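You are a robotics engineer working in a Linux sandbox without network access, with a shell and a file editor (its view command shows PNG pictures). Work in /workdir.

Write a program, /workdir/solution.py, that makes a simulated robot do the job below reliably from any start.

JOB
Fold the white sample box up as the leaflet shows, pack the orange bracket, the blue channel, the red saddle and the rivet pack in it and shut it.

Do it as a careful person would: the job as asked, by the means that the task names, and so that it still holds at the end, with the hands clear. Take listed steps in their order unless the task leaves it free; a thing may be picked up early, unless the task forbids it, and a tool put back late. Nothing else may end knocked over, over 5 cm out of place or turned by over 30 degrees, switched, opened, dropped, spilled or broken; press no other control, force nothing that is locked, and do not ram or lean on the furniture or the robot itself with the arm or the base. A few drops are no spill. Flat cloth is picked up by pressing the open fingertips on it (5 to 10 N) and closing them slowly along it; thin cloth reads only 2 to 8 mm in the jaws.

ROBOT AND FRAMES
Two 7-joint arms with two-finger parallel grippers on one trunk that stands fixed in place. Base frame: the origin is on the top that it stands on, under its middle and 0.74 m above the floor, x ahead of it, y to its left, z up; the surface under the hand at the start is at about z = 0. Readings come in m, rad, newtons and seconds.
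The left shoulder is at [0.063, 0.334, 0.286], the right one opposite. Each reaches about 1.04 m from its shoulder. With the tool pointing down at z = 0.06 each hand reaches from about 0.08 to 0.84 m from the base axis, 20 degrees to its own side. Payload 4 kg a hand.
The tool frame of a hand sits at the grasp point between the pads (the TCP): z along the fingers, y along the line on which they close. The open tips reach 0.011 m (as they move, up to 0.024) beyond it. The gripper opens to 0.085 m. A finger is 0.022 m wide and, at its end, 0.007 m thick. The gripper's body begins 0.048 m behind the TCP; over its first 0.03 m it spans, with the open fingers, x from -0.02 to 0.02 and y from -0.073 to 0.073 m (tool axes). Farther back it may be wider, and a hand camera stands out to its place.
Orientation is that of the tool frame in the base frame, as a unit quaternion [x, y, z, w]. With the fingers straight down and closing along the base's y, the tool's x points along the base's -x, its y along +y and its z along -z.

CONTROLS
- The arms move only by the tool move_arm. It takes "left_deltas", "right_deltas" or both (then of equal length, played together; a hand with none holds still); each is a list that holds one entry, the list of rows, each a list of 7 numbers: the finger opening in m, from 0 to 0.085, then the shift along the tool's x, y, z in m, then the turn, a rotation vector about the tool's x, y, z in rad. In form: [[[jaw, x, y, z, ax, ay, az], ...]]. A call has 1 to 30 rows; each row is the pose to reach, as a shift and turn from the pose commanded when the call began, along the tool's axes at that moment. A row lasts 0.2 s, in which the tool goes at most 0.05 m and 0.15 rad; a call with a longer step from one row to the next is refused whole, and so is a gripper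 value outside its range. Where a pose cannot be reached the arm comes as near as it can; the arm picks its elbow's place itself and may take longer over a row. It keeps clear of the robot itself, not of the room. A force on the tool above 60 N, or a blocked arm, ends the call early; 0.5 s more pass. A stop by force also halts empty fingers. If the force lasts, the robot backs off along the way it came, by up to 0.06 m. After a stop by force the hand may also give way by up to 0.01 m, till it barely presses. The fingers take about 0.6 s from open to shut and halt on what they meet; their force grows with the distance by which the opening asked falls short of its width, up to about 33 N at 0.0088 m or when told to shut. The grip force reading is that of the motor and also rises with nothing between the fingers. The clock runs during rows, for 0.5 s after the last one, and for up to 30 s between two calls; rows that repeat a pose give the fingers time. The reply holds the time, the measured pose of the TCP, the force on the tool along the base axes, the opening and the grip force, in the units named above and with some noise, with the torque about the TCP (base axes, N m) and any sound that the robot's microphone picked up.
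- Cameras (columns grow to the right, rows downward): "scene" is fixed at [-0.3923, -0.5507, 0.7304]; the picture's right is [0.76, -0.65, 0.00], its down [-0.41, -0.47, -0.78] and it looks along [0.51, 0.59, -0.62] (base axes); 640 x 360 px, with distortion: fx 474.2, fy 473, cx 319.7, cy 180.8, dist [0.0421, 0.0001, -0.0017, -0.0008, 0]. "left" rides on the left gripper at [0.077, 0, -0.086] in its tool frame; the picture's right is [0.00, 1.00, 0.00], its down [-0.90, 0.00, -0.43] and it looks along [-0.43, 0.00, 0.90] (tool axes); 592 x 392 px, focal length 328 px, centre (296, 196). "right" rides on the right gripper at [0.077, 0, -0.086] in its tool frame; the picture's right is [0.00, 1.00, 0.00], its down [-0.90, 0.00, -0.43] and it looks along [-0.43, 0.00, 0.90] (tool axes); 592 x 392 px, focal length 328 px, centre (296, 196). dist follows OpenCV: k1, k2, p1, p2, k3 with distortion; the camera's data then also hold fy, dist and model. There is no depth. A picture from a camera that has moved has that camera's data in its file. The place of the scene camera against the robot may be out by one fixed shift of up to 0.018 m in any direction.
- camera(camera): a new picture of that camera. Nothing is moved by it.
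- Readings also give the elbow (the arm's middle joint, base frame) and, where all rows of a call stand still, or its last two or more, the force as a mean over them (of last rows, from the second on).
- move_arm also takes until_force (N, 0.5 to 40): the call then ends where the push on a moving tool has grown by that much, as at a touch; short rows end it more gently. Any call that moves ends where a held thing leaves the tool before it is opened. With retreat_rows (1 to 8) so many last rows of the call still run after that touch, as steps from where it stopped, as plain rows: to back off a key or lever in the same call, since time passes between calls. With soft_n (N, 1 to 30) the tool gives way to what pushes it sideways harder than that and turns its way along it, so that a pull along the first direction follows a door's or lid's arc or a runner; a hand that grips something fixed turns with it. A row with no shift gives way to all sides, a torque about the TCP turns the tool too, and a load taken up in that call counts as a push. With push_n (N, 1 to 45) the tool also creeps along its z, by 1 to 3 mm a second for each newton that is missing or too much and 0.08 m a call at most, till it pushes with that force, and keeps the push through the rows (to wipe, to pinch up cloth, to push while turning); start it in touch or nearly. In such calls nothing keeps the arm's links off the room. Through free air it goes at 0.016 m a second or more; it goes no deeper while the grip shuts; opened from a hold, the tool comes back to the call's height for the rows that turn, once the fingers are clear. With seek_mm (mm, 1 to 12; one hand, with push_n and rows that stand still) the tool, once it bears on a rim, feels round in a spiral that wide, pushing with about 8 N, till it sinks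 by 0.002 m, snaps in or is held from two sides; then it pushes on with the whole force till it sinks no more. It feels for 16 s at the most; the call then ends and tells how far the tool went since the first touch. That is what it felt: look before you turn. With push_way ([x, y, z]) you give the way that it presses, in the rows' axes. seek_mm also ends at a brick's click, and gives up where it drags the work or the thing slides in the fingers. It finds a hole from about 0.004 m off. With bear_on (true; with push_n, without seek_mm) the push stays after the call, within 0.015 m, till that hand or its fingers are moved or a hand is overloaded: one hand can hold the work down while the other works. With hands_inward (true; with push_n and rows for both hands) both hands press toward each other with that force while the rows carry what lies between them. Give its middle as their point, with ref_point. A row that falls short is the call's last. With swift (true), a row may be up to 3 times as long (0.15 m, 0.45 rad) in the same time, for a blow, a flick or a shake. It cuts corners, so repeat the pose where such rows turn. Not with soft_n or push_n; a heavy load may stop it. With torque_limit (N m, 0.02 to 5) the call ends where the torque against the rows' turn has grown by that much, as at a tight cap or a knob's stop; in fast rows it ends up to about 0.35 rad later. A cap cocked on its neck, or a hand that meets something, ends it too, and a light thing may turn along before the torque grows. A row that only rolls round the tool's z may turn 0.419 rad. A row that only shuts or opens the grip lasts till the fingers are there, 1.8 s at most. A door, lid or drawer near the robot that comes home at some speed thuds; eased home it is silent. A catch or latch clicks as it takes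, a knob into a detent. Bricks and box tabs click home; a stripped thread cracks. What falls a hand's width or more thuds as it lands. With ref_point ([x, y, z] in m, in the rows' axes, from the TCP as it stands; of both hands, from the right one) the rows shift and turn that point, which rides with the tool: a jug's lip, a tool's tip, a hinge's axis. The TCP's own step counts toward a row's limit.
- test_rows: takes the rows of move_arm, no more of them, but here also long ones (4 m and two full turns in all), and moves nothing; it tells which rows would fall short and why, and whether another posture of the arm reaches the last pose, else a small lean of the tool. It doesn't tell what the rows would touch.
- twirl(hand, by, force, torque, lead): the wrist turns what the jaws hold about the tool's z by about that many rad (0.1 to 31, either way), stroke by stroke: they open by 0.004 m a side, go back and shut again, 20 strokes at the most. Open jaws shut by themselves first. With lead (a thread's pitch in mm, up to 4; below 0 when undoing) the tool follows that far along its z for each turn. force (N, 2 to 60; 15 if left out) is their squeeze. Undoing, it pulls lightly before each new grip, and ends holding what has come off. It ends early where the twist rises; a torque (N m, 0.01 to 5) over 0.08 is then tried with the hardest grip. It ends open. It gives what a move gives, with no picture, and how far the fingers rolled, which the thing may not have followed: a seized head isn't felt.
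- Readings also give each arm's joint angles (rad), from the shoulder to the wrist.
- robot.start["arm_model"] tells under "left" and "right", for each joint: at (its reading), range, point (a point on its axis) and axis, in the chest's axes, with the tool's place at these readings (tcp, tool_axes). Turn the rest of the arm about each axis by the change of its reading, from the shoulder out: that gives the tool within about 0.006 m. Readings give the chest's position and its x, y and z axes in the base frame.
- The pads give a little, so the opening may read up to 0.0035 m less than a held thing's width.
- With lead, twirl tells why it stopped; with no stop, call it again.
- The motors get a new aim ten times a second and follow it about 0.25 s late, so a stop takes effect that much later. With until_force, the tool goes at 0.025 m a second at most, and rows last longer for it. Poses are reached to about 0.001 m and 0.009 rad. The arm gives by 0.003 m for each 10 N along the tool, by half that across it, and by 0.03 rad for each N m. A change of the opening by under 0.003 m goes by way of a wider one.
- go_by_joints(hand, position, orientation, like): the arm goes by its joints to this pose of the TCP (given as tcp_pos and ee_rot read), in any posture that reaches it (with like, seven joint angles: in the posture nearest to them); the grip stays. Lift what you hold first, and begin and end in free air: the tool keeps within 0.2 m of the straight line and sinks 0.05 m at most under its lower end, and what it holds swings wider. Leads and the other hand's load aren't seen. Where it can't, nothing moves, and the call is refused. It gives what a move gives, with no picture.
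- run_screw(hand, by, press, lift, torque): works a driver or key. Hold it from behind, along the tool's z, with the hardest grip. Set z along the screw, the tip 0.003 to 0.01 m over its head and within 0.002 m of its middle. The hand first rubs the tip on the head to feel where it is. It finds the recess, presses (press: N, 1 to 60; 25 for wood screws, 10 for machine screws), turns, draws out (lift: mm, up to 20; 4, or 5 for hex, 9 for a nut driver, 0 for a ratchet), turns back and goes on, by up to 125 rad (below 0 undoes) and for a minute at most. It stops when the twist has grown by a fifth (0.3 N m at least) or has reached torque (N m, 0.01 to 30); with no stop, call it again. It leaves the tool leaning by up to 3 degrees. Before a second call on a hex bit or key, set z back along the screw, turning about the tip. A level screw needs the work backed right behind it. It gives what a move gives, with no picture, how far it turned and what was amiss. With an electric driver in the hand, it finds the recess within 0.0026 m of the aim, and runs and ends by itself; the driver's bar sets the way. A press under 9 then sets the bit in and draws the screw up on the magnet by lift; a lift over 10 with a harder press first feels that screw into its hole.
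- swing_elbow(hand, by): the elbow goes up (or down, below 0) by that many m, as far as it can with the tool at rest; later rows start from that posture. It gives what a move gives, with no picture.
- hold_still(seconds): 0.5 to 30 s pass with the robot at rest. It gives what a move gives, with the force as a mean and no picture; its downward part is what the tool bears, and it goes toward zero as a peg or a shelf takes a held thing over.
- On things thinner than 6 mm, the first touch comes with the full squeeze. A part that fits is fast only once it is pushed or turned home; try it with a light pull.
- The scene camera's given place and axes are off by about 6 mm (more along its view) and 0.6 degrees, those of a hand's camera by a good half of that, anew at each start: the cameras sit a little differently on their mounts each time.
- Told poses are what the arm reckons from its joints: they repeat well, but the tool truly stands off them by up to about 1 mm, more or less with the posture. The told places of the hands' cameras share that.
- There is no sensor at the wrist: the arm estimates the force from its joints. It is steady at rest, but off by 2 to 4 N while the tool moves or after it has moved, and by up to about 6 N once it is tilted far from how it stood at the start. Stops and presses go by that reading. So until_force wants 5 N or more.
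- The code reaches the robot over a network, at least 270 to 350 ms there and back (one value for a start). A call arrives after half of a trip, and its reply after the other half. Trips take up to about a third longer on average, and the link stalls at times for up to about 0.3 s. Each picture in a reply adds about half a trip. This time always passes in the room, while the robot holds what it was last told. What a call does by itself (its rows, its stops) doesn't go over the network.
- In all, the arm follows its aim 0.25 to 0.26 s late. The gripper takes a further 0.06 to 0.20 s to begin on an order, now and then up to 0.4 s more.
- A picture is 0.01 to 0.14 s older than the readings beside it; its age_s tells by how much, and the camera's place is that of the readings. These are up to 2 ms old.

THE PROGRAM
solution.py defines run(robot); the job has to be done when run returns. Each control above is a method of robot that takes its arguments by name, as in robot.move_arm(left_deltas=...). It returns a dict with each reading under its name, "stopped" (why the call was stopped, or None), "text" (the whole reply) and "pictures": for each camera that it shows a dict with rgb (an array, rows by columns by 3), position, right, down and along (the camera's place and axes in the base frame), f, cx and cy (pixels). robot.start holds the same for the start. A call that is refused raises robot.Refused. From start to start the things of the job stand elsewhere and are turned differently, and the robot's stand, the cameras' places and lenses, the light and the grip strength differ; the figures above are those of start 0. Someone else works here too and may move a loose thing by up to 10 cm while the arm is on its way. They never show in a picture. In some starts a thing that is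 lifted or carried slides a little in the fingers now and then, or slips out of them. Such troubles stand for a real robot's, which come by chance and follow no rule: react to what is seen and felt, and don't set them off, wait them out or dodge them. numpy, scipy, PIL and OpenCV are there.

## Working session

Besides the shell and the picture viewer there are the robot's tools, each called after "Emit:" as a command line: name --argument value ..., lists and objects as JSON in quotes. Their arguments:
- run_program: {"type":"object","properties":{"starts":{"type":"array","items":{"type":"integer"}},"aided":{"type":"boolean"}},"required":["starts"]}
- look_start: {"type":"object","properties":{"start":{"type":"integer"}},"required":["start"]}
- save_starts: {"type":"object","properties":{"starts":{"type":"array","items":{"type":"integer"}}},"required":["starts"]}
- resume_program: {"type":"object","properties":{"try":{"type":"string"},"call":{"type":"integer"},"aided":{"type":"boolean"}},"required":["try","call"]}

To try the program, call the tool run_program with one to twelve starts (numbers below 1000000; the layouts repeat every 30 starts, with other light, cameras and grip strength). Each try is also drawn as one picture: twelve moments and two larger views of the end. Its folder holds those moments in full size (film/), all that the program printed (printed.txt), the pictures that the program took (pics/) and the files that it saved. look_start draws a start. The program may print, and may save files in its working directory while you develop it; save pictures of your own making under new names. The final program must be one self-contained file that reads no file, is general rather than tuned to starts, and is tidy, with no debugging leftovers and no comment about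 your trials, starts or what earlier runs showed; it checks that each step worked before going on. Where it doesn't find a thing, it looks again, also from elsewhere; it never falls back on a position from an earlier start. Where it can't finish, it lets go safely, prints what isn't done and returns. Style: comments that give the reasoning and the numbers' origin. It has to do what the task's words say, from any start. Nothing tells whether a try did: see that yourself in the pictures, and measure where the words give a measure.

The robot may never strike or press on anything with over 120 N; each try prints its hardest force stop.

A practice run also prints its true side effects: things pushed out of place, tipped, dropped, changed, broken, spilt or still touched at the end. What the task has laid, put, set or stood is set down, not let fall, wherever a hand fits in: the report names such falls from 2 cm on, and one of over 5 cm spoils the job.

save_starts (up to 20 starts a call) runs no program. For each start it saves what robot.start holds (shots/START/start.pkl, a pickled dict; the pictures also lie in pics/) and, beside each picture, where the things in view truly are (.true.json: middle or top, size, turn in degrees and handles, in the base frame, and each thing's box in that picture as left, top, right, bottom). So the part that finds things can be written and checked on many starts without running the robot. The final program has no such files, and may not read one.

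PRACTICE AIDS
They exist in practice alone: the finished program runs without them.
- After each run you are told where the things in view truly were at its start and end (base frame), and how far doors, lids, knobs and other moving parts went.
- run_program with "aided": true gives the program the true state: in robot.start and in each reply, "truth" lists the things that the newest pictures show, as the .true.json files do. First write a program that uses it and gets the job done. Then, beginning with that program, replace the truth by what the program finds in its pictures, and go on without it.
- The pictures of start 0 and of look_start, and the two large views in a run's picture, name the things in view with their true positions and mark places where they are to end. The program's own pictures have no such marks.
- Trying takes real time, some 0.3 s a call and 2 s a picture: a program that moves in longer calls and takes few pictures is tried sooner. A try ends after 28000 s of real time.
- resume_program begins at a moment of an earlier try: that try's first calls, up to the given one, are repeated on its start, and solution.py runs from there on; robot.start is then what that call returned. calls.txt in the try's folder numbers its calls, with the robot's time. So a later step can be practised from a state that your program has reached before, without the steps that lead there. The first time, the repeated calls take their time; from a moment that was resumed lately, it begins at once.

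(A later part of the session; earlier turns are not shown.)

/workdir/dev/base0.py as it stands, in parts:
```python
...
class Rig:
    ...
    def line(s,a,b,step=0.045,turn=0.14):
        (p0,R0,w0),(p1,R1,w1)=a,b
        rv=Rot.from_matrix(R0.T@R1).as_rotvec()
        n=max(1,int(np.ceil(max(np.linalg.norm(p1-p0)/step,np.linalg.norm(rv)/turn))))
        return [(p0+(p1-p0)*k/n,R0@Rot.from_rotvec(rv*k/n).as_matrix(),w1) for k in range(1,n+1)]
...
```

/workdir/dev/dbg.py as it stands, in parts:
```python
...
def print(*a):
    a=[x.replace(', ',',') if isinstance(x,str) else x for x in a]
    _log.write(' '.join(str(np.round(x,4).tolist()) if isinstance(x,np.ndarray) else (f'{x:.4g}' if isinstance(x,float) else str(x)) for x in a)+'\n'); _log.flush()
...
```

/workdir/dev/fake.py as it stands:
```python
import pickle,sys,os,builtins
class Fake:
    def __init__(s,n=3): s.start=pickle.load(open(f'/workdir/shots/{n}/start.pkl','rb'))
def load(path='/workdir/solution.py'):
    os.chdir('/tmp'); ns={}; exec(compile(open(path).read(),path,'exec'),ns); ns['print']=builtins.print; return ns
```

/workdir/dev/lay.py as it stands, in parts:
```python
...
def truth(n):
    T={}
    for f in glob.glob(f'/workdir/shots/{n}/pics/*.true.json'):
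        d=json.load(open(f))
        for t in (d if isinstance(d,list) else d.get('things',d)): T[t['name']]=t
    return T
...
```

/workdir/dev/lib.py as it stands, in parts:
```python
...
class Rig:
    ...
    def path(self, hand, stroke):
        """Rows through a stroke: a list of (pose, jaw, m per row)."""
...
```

View /workdir/runs/066_start2/film.png

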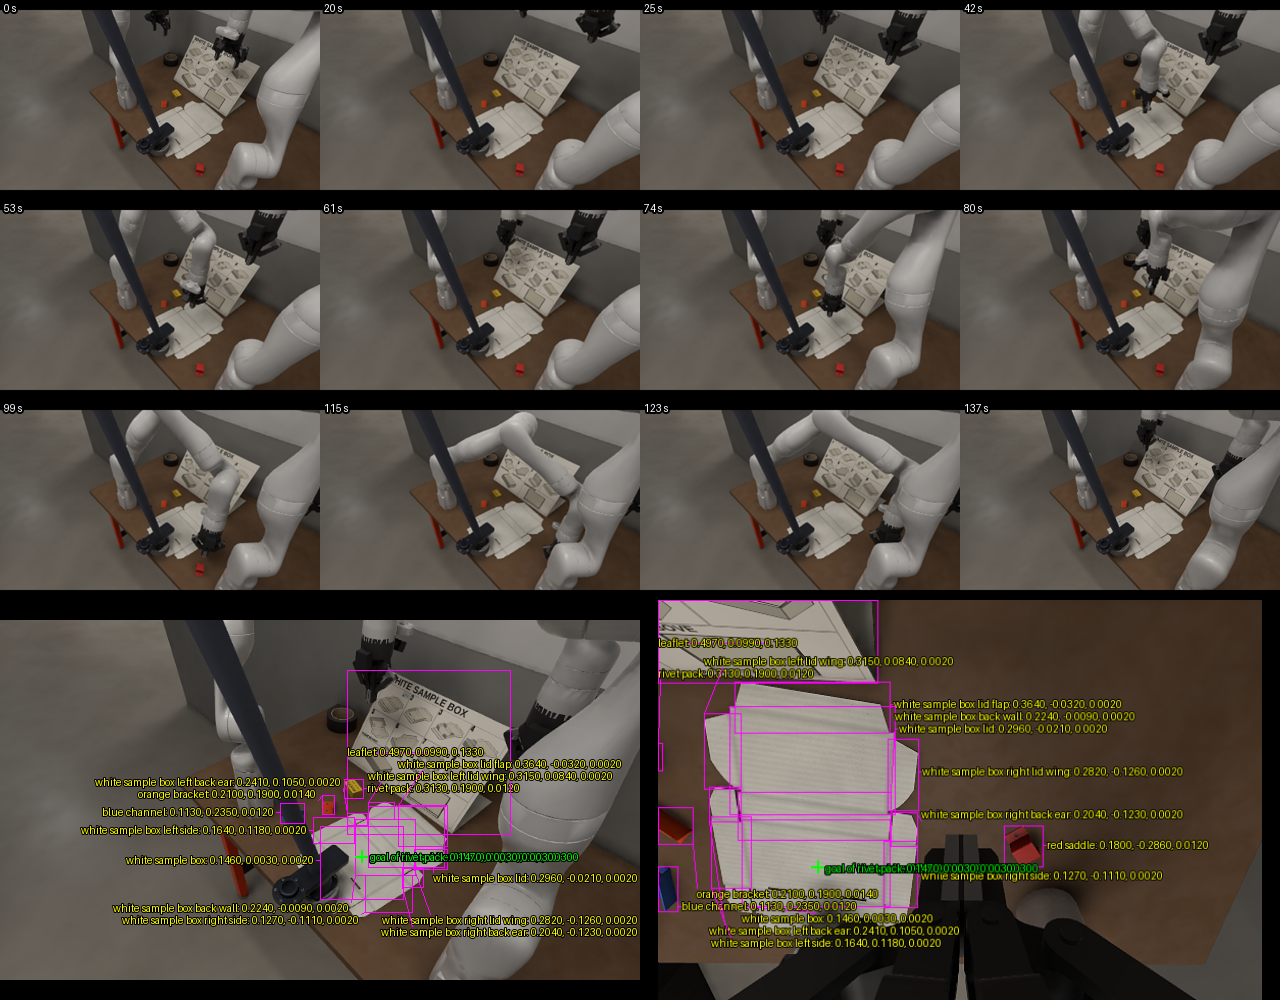

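```bash
cd /workdir; cat dev/lay.py; cat dev/off.py | head -40; python3 - <<'E'
import json,glob
for n in (2,):
    for f in glob.glob(f'shots/{n}/pics/*.true.json'):
        d=json.load(open(f)); 
        print(f, [t['name'] for t in (d if isinstance(d,list) else d.get('things',d))])
E
```

```text
import json,glob,numpy as np,cv2
def truth(n):
    T={}
    for f in glob.glob(f'/workdir/shots/{n}/pics/*.true.json'):
        d=json.load(open(f))
        for t in (d if isinstance(d,list) else d.get('things',d)): T[t['name']]=t
    return T
if __name__=='__main__':
    BP=json.load(open('dev/boxposes.json'))
    W,H=260,170; im=np.full((H*6,W*5,3),255,np.uint8)
    half=[(-145,90),(-105,97),(-106,133),(106,133),(106,97),(110,97),(142,122),(200,122),(206,86),(237,77)]
    out=np.array(half+[(u,-v) for u,v in half[::-1]])/1000
    for n in range(30):
        T=truth(n); ox,oy=(n%5)*W,(n//5)*H
        P=lambda p:(int(ox+W/2-p[1]*200),int(oy+115-p[0]*200))
        def poly(pts,c,yaw,col,fill=False):
            a=np.radians(yaw); R=np.array([[np.cos(a),-np.sin(a)],[np.sin(a),np.cos(a)]])
            q=np.array([P(R@p+c[:2]) for p in np.array(pts)])
            cv2.fillPoly(im,[q],col) if fill else cv2.polylines(im,[q],True,col)
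        b=BP[str(n)] if isinstance(BP,dict) else BP[n]
        poly(out,np.array(b[:2]),np.degrees(b[2]),(0,0,0))
        for k,col in {'orange bracket':(0,140,255),'blue channel':(255,0,0),'red saddle':(0,0,220),'rivet pack':(0,200,200)}.items():
            if k in T:
                s=np.array(T[k]['size'][:2])/2; poly([s*[1,1],s*[1,-1],s*[-1,-1],s*[-1,1]],np.array(T[k]['centre']),T[k]['yaw'],col,True)
        if 'leaflet' in T: poly([(-.21,-.105),(.21,-.105),(.21,.105),(-.21,.105)],np.array(T['leaflet']['centre']),T['leaflet']['yaw'],(0,160,0))
        for y in(-.33,0,.33): cv2.circle(im,P((0.06*(y!=0),y)),9,(128,128,128),-1)
        cv2.rectangle(im,(ox,oy),(ox+W,oy+H),(200,200,200)); cv2.putText(im,str(n),(ox+3,oy+15),0,.5,(0,0,0))
        print(n,[k for k in T if not k.startswith('white') and k not in('orange bracket','blue channel','red saddle','rivet pack','leaflet')],end=' ')
    cv2.imwrite('v/lay.png',im)
# offline helpers
import sys,pickle,glob,json,time,os
sys.path.insert(0,'/workdir/dev')
src=''.join(open(f).read() for f in sorted(glob.glob('/workdir/dev/src/*.py'))); open('/workdir/dev/lib.py','w').write(src)
from lib import *
from fake import Fake
TN={n:'white sample box '+n.replace('flap','lid flap').replace(' wing',' lid wing') for n in PANELS if n!='base' and 'tab' not in n}
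BP=json.load(open('/workdir/dev/boxposes.json'))
def mkview(x,mounts,g=Rig(Fake(3))):
    g.now=x[4]; h=x[1]
    balls=np.vstack([MAST_BALLS,g.arms[other(h)].balls(g.joints(other(h))),g.arms[h].balls(g.joints(h))[len(HAND_BALLS):]]+[a.foot for a in g.arms.values()])
    v=View(h,x[2],mounts,g.tool(h),g.width(h),balls); v.rgb=x[2]['rgb']; v.truth={t['name']:t for t in x[3] or []}; v.n=x[0]; return v
def views_of(run,want=None,mounts=None):
    mounts=mounts if mounts is not None else {h:np.zeros(6) for h in HANDS}
    return [mkview(x,mounts) for x in pickle.load(open(f'/workdir/runs/{run}/pics.pkl','rb')) if x[1]!='scene' and x[4] and (want is None or x[0] in want)]
def draw(v,box=None,k=2):
    im=cv2.resize((v.rgb[:,:,::-1]*(0.55+0.45*v.clear[...,None])).astype(np.uint8),None,fx=k,fy=k,interpolation=cv2.INTER_CUBIC)
    if box:
        r=rims(v,box); p=r.pixels; off=(contrast(v,r,np.linspace(-1.5,1.5,4)).max(1)<FAINT)*(1+r.bright)
        for q,o in zip(p,off): cv2.circle(im,tuple(int(t) for t in (q+.5)*k),1,[(0,255,0),(255,100,0),(0,0,255)][o],-1)
    cv2.putText(im,str(v.n),(5,25),0,.8,(0,255,255),2); return im
def sheet(ims,n=2,scale=1):
    ims=list(ims)
    while len(ims)%n: ims.append(ims[0]*0)
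    cv2.imwrite('/workdir/v/a.png',cv2.resize(np.vstack([np.hstack(ims[i:i+n]) for i in range(0,len(ims),n)]),None,fx=scale,fy=scale,interpolation=cv2.INTER_AREA))
def xyh(F): return [round(float(v),1) for v in (F[0,3]*1000,F[1,3]*1000,heading(F))]
shots/2/pics/000_scene.true.json ['white sample box', 'orange bracket', 'white sample box inside', 'blue channel', 'red saddle', 'rivet pack', 'leaflet', 'duct tape', 'white sample box lid flap', 'white sample box lid', 'white sample box left lid wing', 'white sample box right lid wing', 'white sample box back wall', 'white sample box left back ear', 'white sample box right back ear', 'white sample box left side']
shots/2/pics/000_right.true.json ['white sample box', 'orange bracket', 'white sample box inside', 'blue channel', 'red saddle', 'rivet pack', 'leaflet', 'duct tape', 'white sample box lid flap', 'white sample box lid', 'white sample box left lid wing', 'white sample box right lid wing', 'white sample box back wall', 'white sample box left back ear', 'white sample box right back ear', 'white sample box left side']
shots/2/pics/000_left.true.json ['white sample box', 'orange bracket', 'white sample box inside', 'blue channel', 'red saddle', 'rivet pack', 'leaflet', 'duct tape', 'white sample box lid flap', 'white sample box lid', 'white sample box left lid wing', 'white sample box right lid wing', 'white sample box back wall', 'white sample box left back ear', 'white sample box right back ear', 'white sample box left side']
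```

```bash
cd /workdir; cat > v/wall.py <<'E'
import json,cv2,numpy as np,sys
ims=[]
for n in map(int,sys.argv[1:]):
    im=cv2.imread(f'shots/{n}/pics/000_scene.png'); c=json.load(open(f'shots/{n}/pics/000_scene.json'))
    R=np.array([c['right'],c['down'],c['along']]); p=np.array(c['position'])
    def P(q):
        l=R@(np.array(q)-p); x=l[:2]/l[2]; x=x*(1+c['dist'][0]*(x@x)); return tuple(int(v) for v in x*c['f']+[c['cx'],c['cy']])
    im=np.clip(im*1.4,0,255).astype(np.uint8)
    for x,col in ((0.6,(0,255,0)),(0.7,(0,0,255)),(-0.3,(255,255,0))): cv2.line(im,P((x,-.3,0)),P((x,.6,0)),col,1)
    cv2.putText(im,str(n),(5,30),0,1,(0,255,255),2); ims.append(cv2.resize(im,(384,216),interpolation=cv2.INTER_AREA))
cv2.imwrite('v/a.png',np.vstack([np.hstack(ims[i:i+5]) for i in range(0,len(ims),5)]))
E
python3 v/wall.py $(seq 0 29)
```

```text
(no output)
```

View /workdir/v/a.png

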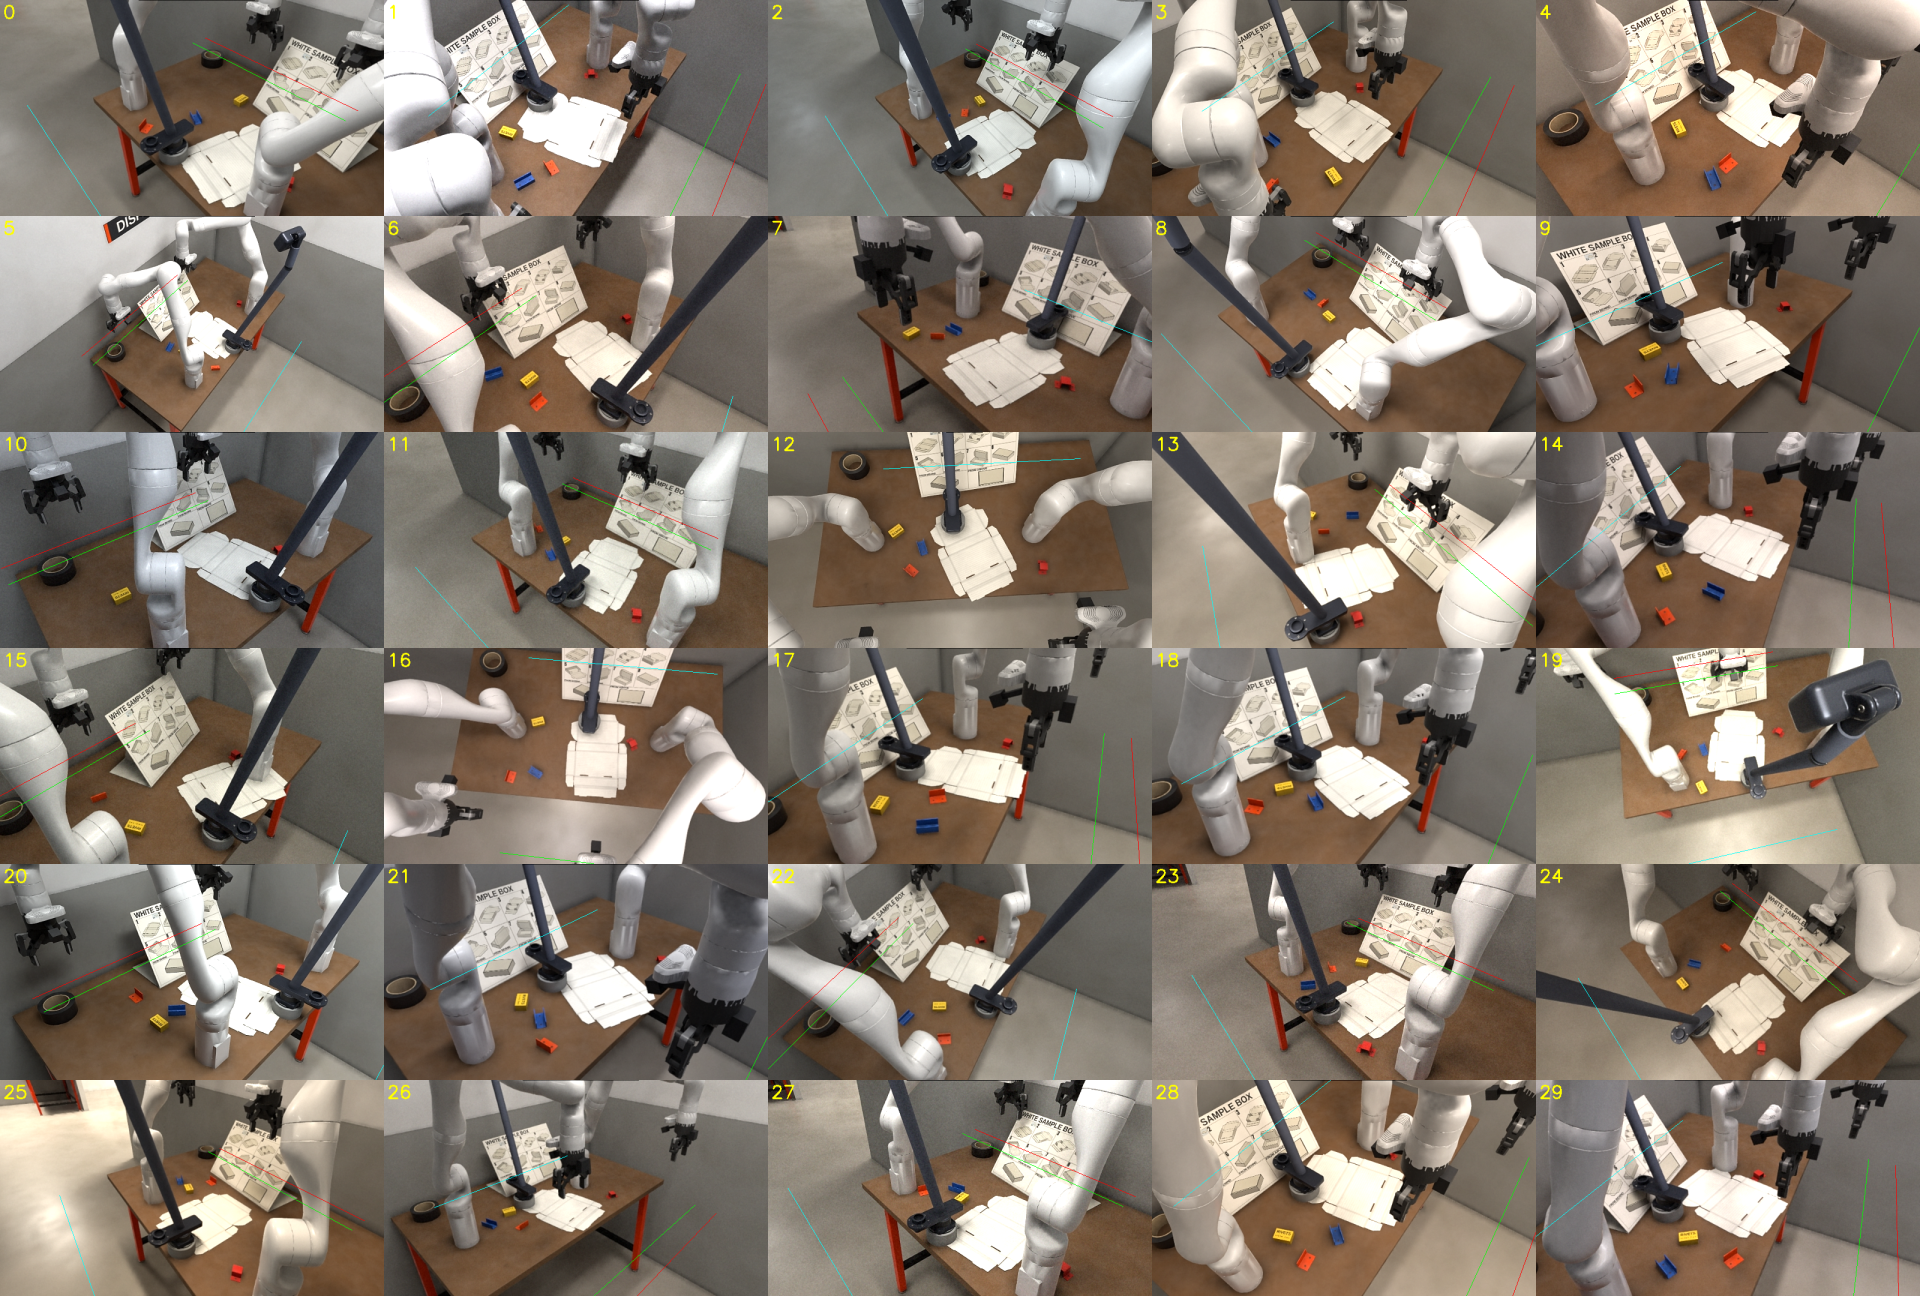

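```bash
cd /workdir; python3 - <<'E'
import sys; sys.path.insert(0,'dev')
from lay import truth
import numpy as np
for n in range(30):
    T=truth(n); L=T.get('leaflet'); D=T.get('duct tape')
    s=''
    if L and D:
        a=np.radians(L['yaw']); R=np.array([[np.cos(a),-np.sin(a)],[np.sin(a),np.cos(a)]])
        s=(R.T@(np.array(D['centre'][:2])-L['centre'][:2])).round(3)
    print(n,L and (L['centre'][:2],L['yaw']),D and D['centre'][:2],s,[k for k in T if not k.startswith('white') and k not in('orange bracket','blue channel','red saddle','rivet pack','leaflet','duct tape')])
E
grep -n "blocked\|leant" -B3 runs/066_start1/log.txt | cut -c1-260 | head -40
```

```text
0 ([0.485, -0.218], -98.0) [0.54, 0.37] [-0.59  -0.027] []
1 None None  []
2 ([0.497, 0.099], -93.0) [0.54, 0.47] [-0.373  0.024] []
3 None None  []
4 None None  []
5 ([0.481, 0.03], -89.0) [0.54, 0.47] [-0.439  0.067] []
6 ([0.484, -0.18], -97.0) [0.54, 0.37] [-0.553 -0.011] []
7 None None  []
8 ([0.481, -0.141], -101.0) [0.54, 0.37] [-0.513 -0.04 ] []
9 None None  []
10 ([0.506, -0.095], -87.0) [0.54, 0.47] [-0.562  0.064] []
11 ([0.497, -0.08], -93.0) [0.54, 0.47] [-0.551  0.014] []
12 None None  []
13 ([0.496, 0.138], -85.0) [0.54, 0.67] [-0.526  0.09 ] []
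14 None None  []
15 ([0.452, -0.193], -76.0) [0.54, 0.37] [-0.525  0.222] []
16 None None  []
17 None None  []
18 None None  []
19 ([0.495, 0.032], -86.0) [0.54, 0.47] [-0.434  0.075] []
20 ([0.489, 0.029], -92.0) [0.54, 0.57] [-0.542  0.032] []
21 None None  []
22 ([0.484, -0.144], -90.0) [0.54, 0.37] [-0.514  0.056] []
23 ([0.503, 0.05], -89.0) [0.54, 0.47] [-0.419  0.044] []
24 ([0.518, -0.012], -90.0) [0.54, 0.47] [-0.482  0.022] []
25 ([0.513, 0.169], -92.0) [0.54, 0.57] [-0.402  0.013] []
26 None None  []
27 ([0.501, -0.024], -96.0) [0.54, 0.37] [-0.396 -0.002] []
28 None None  []
29 None None  []
39-#206 t586 box 209,-1,-176 s0.90 e-1.0+0.2-0.1 FW=43/43 WT=2/5 IW=38/34
40-   plan r ease 0.37 w0 h20
41-#211 t618 box 209,-1,-176 s0.85 e-0.5-0.0-0.2
42:   [216 move_arm] stopped in row 7 (left hand): the arm was blocked (arm near the other arm); the commanded pose is now the measured one
43:Broke off a try: stopped in row 7 (left hand): the arm was blocked (arm near the other arm); the commanded pose is now the measured one
44-#225 t660 box 218,0,-177 s0.89 e-1.3-0.3+0.3 FW=50/50 WT=18/11 IW=58/65
45-   plan r ease 0.53 w2 h20
46-#230 t692 box 219,0,-177 s0.89 e-1.9-0.3+0.3
47:   [234 move_arm] stopped in row 30 (left hand): the arm was blocked (hand on something outside); the commanded pose is now the measured one
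48:Broke off a try: stopped in row 30 (left hand): the arm was blocked (hand on something outside); the commanded pose is now the measured one
49-#243 t732 box 219,0,-177 s0.88 e-1.6-0.2+0.1
50-   plan r ease 0.54 w2 h20
51-#248 t764 box 219,0,-177 s0.88 e-2.3-0.3+0.3
52:   [252 move_arm] stopped in row 30 (left hand): the arm was blocked (arm near the other arm); the commanded pose is now the measured one
53:Broke off a try: stopped in row 30 (left hand): the arm was blocked (arm near the other arm); the commanded pose is now the measured one
```

```bash
cd /workdir; cat > v/wall2.py <<'E'
import json,cv2,numpy as np,sys
ims=[]
for n in map(int,sys.argv[1:]):
    im=cv2.imread(f'shots/{n}/pics/000_scene.png'); c=json.load(open(f'shots/{n}/pics/000_scene.json'))
    R=np.array([c['right'],c['down'],c['along']]); p=np.array(c['position'])
    row=[]
    for z in (0,-0.74):
        X,Y=np.meshgrid(np.linspace(1,-1,400),np.linspace(1,-1,400),indexing='ij')
        l=(np.dstack([X,Y,X*0+z])-p)@R.T; x=l[...,:2]/np.maximum(l[...,2:],1e-3); x=x*(1+c['dist'][0]*np.minimum((x**2).sum(2,keepdims=True),2))*c['f']+[c['cx'],c['cy']]
        o=cv2.remap(np.clip(im*1.4,0,255).astype(np.uint8),x.astype(np.float32),None,1)
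        for k in range(0,400,40): cv2.line(o,(k,0),(k,400),(0,120,0) if k!=200 else (0,0,255)); cv2.line(o,(0,k),(400,k),(0,120,0) if k!=200 else (0,0,255))
        cv2.putText(o,f'{n} z={z}',(5,20),0,.6,(0,255,255),2); row.append(o)
    ims.append(np.vstack(row))
cv2.imwrite('v/a.png',np.hstack(ims))
E
python3 v/wall2.py 26 19 16 5
```

```text
(no output)
```

View /workdir/v/a.png

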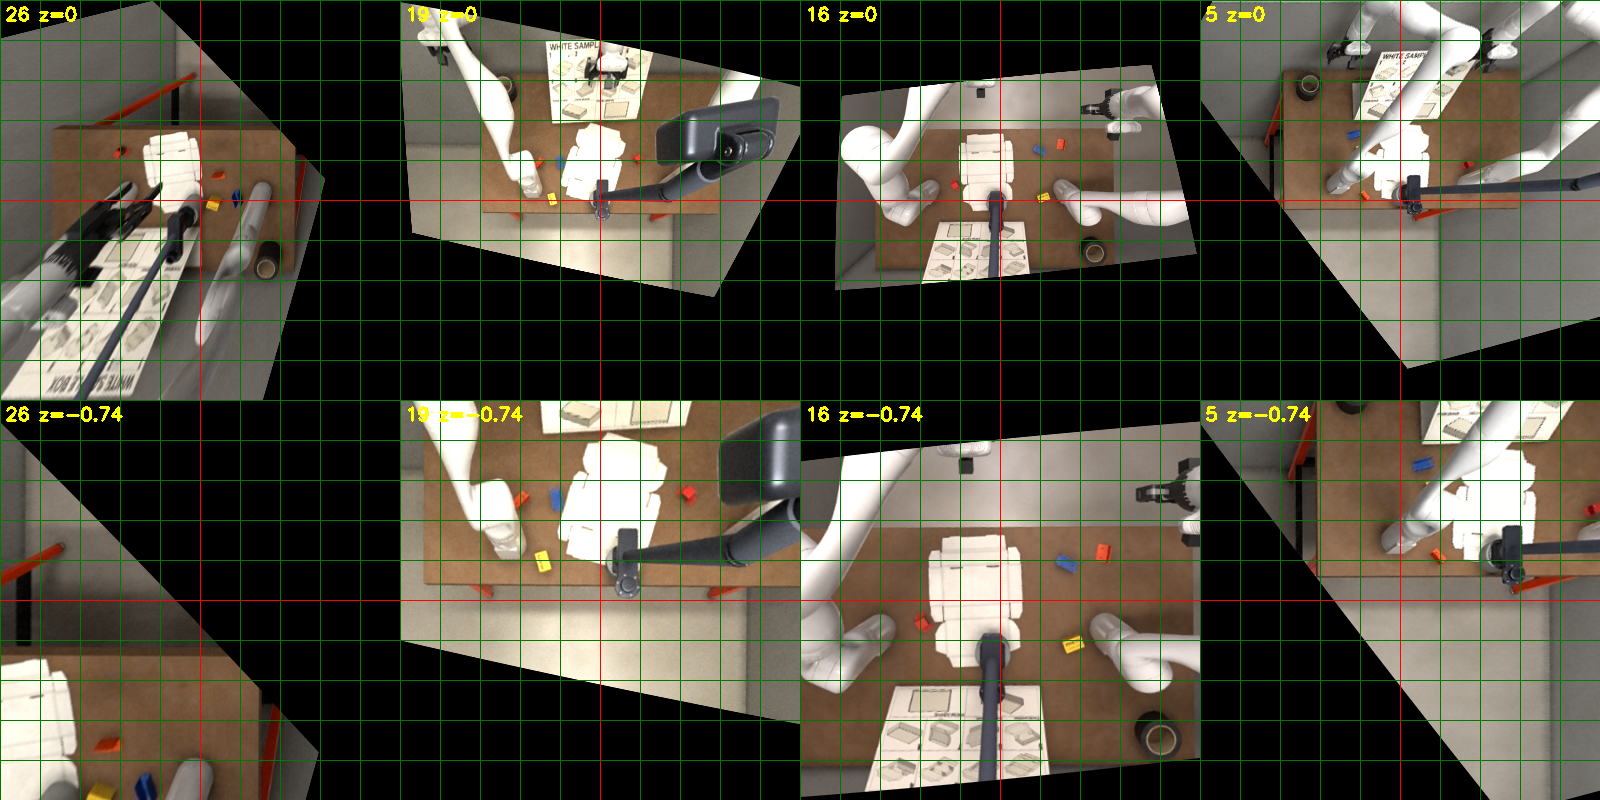

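```bash
cd /workdir; sed -n '/^FRONT/,$p' runs/066_start1/log.txt | cut -c1-150 | grep -v "^Broke"; echo ==13;  sed -n '/^SIDES/,$p' runs/066_start13/log.txt | cut -c1-220
```

```text
FRONT
#172 t480 box 210,0,-176 s0.90 e-1.2-0.1+0.1
#186 t523 box 209,0,-176 s0.92 e-0.5-0.3-0.0 FW=46/45
ROLL
   plan r ease 0.55 w0 h20
#191 t543 box 209,-0,-176 s0.84 e-0.4+0.5+0.0
#206 t586 box 209,-1,-176 s0.90 e-1.0+0.2-0.1 FW=43/43 WT=2/5 IW=38/34
   plan r ease 0.37 w0 h20
#211 t618 box 209,-1,-176 s0.85 e-0.5-0.0-0.2
   [216 move_arm] stopped in row 7 (left hand): the arm was blocked (arm near the other arm); the commanded pose is now the measured one
#225 t660 box 218,0,-177 s0.89 e-1.3-0.3+0.3 FW=50/50 WT=18/11 IW=58/65
   plan r ease 0.53 w2 h20
#230 t692 box 219,0,-177 s0.89 e-1.9-0.3+0.3
   [234 move_arm] stopped in row 30 (left hand): the arm was blocked (hand on something outside); the commanded pose is now the measured one
#243 t732 box 219,0,-177 s0.88 e-1.6-0.2+0.1
   plan r ease 0.54 w2 h20
#248 t764 box 219,0,-177 s0.88 e-2.3-0.3+0.3
   [252 move_arm] stopped in row 30 (left hand): the arm was blocked (arm near the other arm); the commanded pose is now the measured one
#261 t804 box 223,1,-176 s0.88 e-1.2-0.2+0.1 WT=14/11 IW=63/66
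#266 t836 box 224,1,-176 s0.89 e-1.8-0.2-0.2
   [277 move_arm] heard: click,click
#285 t887 box 227,1,-176 s0.92 e-2.6-0.2+0.0 FW=90/89 WT=90/88 IW=90/91 LS=90/90 RS=90/90 LF=90/90
BACK
#290 t907 box 224,1,-177 s0.85 e-0.1-0.2-0.3
#298 t925 box 231,-59,90 s0.86 e-0.3+0.0-0.4
#303 t943 box 231,-59,90 s0.93 e-0.3-0.2-0.3
#312 t970 box 230,-60,90 s0.90 tilt44 e-0.7-0.1+0.1 BW=45/0
WINGS
   plan r ease 0.60 w0 h20
#316 t987 box 230,-60,90 s0.95 tilt44 e-0.3+0.3+0.1
#326 t1016 box 230,-61,90 s0.96 tilt44 e-0.1+0.2-0.3 LW=90/91
#330 t1025 box 231,-61,90 s0.94 tilt44 e-0.2-0.4-0.3 BW=45/45
#341 t1055 box 231,-61,90 s0.94 tilt44 e-0.7-0.5-0.1 RW=92/91
#345 t1072 box 232,-59,90 s0.91 tilt44 e+1.0-1.3+0.9
#355 t1095 box 233,-61,91 s0.91 tilt44 e+0.5-1.4+0.9 FL=29/38
#359 t1099 box 233,-61,91 s0.91 tilt44 e+0.5-1.1+0.9
#369 t1120 box 234,-60,91 s0.91 tilt44 e+0.3-1.8+0.5 FL=32/41
#373 t1124 box 233,-61,91 s0.91 tilt44 e+0.0-1.1+0.4
#383 t1145 box 234,-60,91 s0.91 tilt44 e+0.4-1.7+0.9
#387 t1149 box 233,-60,91 s0.91 tilt44 e+0.3-1.2+0.7
#397 t1170 box 234,-60,91 s0.90 tilt44 e+0.7-1.1+0.1 FL=34/43
#401 t1174 box 233,-60,91 s0.90 tilt44 e+0.8-0.7+0.0
#410 t1194 box 234,-60,91 s0.89 tilt44 e+0.4-0.9+0.5
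FAILED the flap does not stay up
==13
SIDES
#117 t364 box 207,-0,-177 s0.95 e-1.0+0.2-0.1
#128 t393 box 207,2,-177 s0.95 e-0.8-0.1+0.0 LS=83/83 LB=-15/-16 LF=-15/-16
#132 t405 box 207,4,-177 s0.92 e-1.5-2.0-0.1
#142 t433 box 208,2,-177 s0.94 e-1.6-1.5+0.0 RS=82/83 RB=-17/-18 RF=-19/-18
EARS
   plan r ease 0.49 w26 h51
#146 t442 box 207,1,-177 s0.88 e-0.9-1.2+0.2
#155 t467 box 205,2,-177 s0.93 e+1.2-0.8+0.1 LB=90/89
#159 t476 box 206,1,-177 s0.94 e+0.2-0.5+0.1
#168 t502 box 205,2,-177 s0.92 e+0.9-0.4+0.2 LF=85/85
#171 t508 box 205,3,-177 s0.90 e+0.8-0.9-0.2
#179 t522 box 230,-3,180 s0.95 e+0.6-0.9-0.2
#184 t533 box 232,-2,180 s0.98 e-0.6-1.5-0.2
#193 t558 box 255,-17,176 s0.96 e-0.1-1.4-0.4 RS=78/79 RB=59/76
#197 t571 box 255,-18,176 s0.91 e-0.3-0.9-0.3
#206 t596 box 256,-18,176 s0.90 e-1.2-1.3-0.1 RS=84/83 RB=86/89
#210 t613 box 256,-18,176 s0.92 e-0.9-1.0+0.1
#219 t639 box 255,-20,176 s0.95 e-1.0-0.5-0.0 RF=91/90
FRONT
#222 t650 box 255,-20,176 s0.93 e-0.9-0.7-0.2
#230 t663 box 209,-3,-180 s0.94 e-0.5-1.0-0.2
#235 t677 box 210,-3,-180 s0.96 e-1.2-0.5-0.0
#249 t721 box 209,-3,-180 s0.91 e-1.0-0.2+0.2 FW=46/45
ROLL
   plan r ease 0.53 w0 h20
#254 t740 box 208,-6,180 s0.81 e+0.4+1.8-0.4
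#269 t784 box 208,-5,-180 s0.89 e-0.5+0.8-0.2 FW=37/39 WT=4/4 IW=41/38
   plan r ease 0.22 w0 h5
#274 t811 box 207,-5,-180 s0.93 e+0.6+0.8+0.2
Broke off a try: the left arm finds no way: it found no way there; nothing moved
#294 t854 box 224,-6,-179 s0.87 e-1.2+0.3-0.0 FW=49/52 WT=27/13 IW=66/74 RF=91/88
   plan r ease 0.57 w0 h20
#299 t883 box 224,-6,-179 s0.83 e-1.3+0.7+0.1
#323 t943 box 226,4,-177 s0.81 e-1.2-0.8-0.0 FW=23/28 WT=38/14 IW=74/90
#328 t976 box 226,2,-177 s0.73 e-1.4+1.4+0.4
#352 t1041 box 228,11,-175 s0.79 e-1.6-1.5+0.1
#357 t1072 box 228,8,-175 s0.72 e-1.1+2.0+0.1
#381 t1138 box 229,18,-174 s0.79 e-1.3-2.0-0.1 LS=84/81
   plan r ease 0.57 w0 h20
#386 t1169 box 229,15,-174 s0.72 e-1.1+1.5-0.1
#409 t1233 box 229,25,-172 s0.80 e-1.6-2.1+0.1 WT=36/14
#412 t1248 box 230,21,-172 s0.76 e-2.1+2.2-0.2
#420 t1261 box 210,-4,180 s0.89 e-1.7+0.3-0.2 LS=84/84
   plan r ease 0.28 w0 h5
#426 t1280 box 210,-5,-180 s0.78 e-1.1+0.7-0.1
#450 t1343 box 212,4,-178 s0.80 e-1.1-1.7+0.3 FW=25/29 WT=34/14 IW=78/90 LS=84/82
   plan l ease 0.28 w0 h7
#455 t1368 box 212,3,-179 s0.83 e-1.2-0.1+0.0
#479 t1423 box 213,1,-179 s0.83 e-1.4-0.3-0.1 FW=19/18 WT=18/14 IW=84/90 LS=84/79
FAILED the inner wall's tabs do not lock
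```

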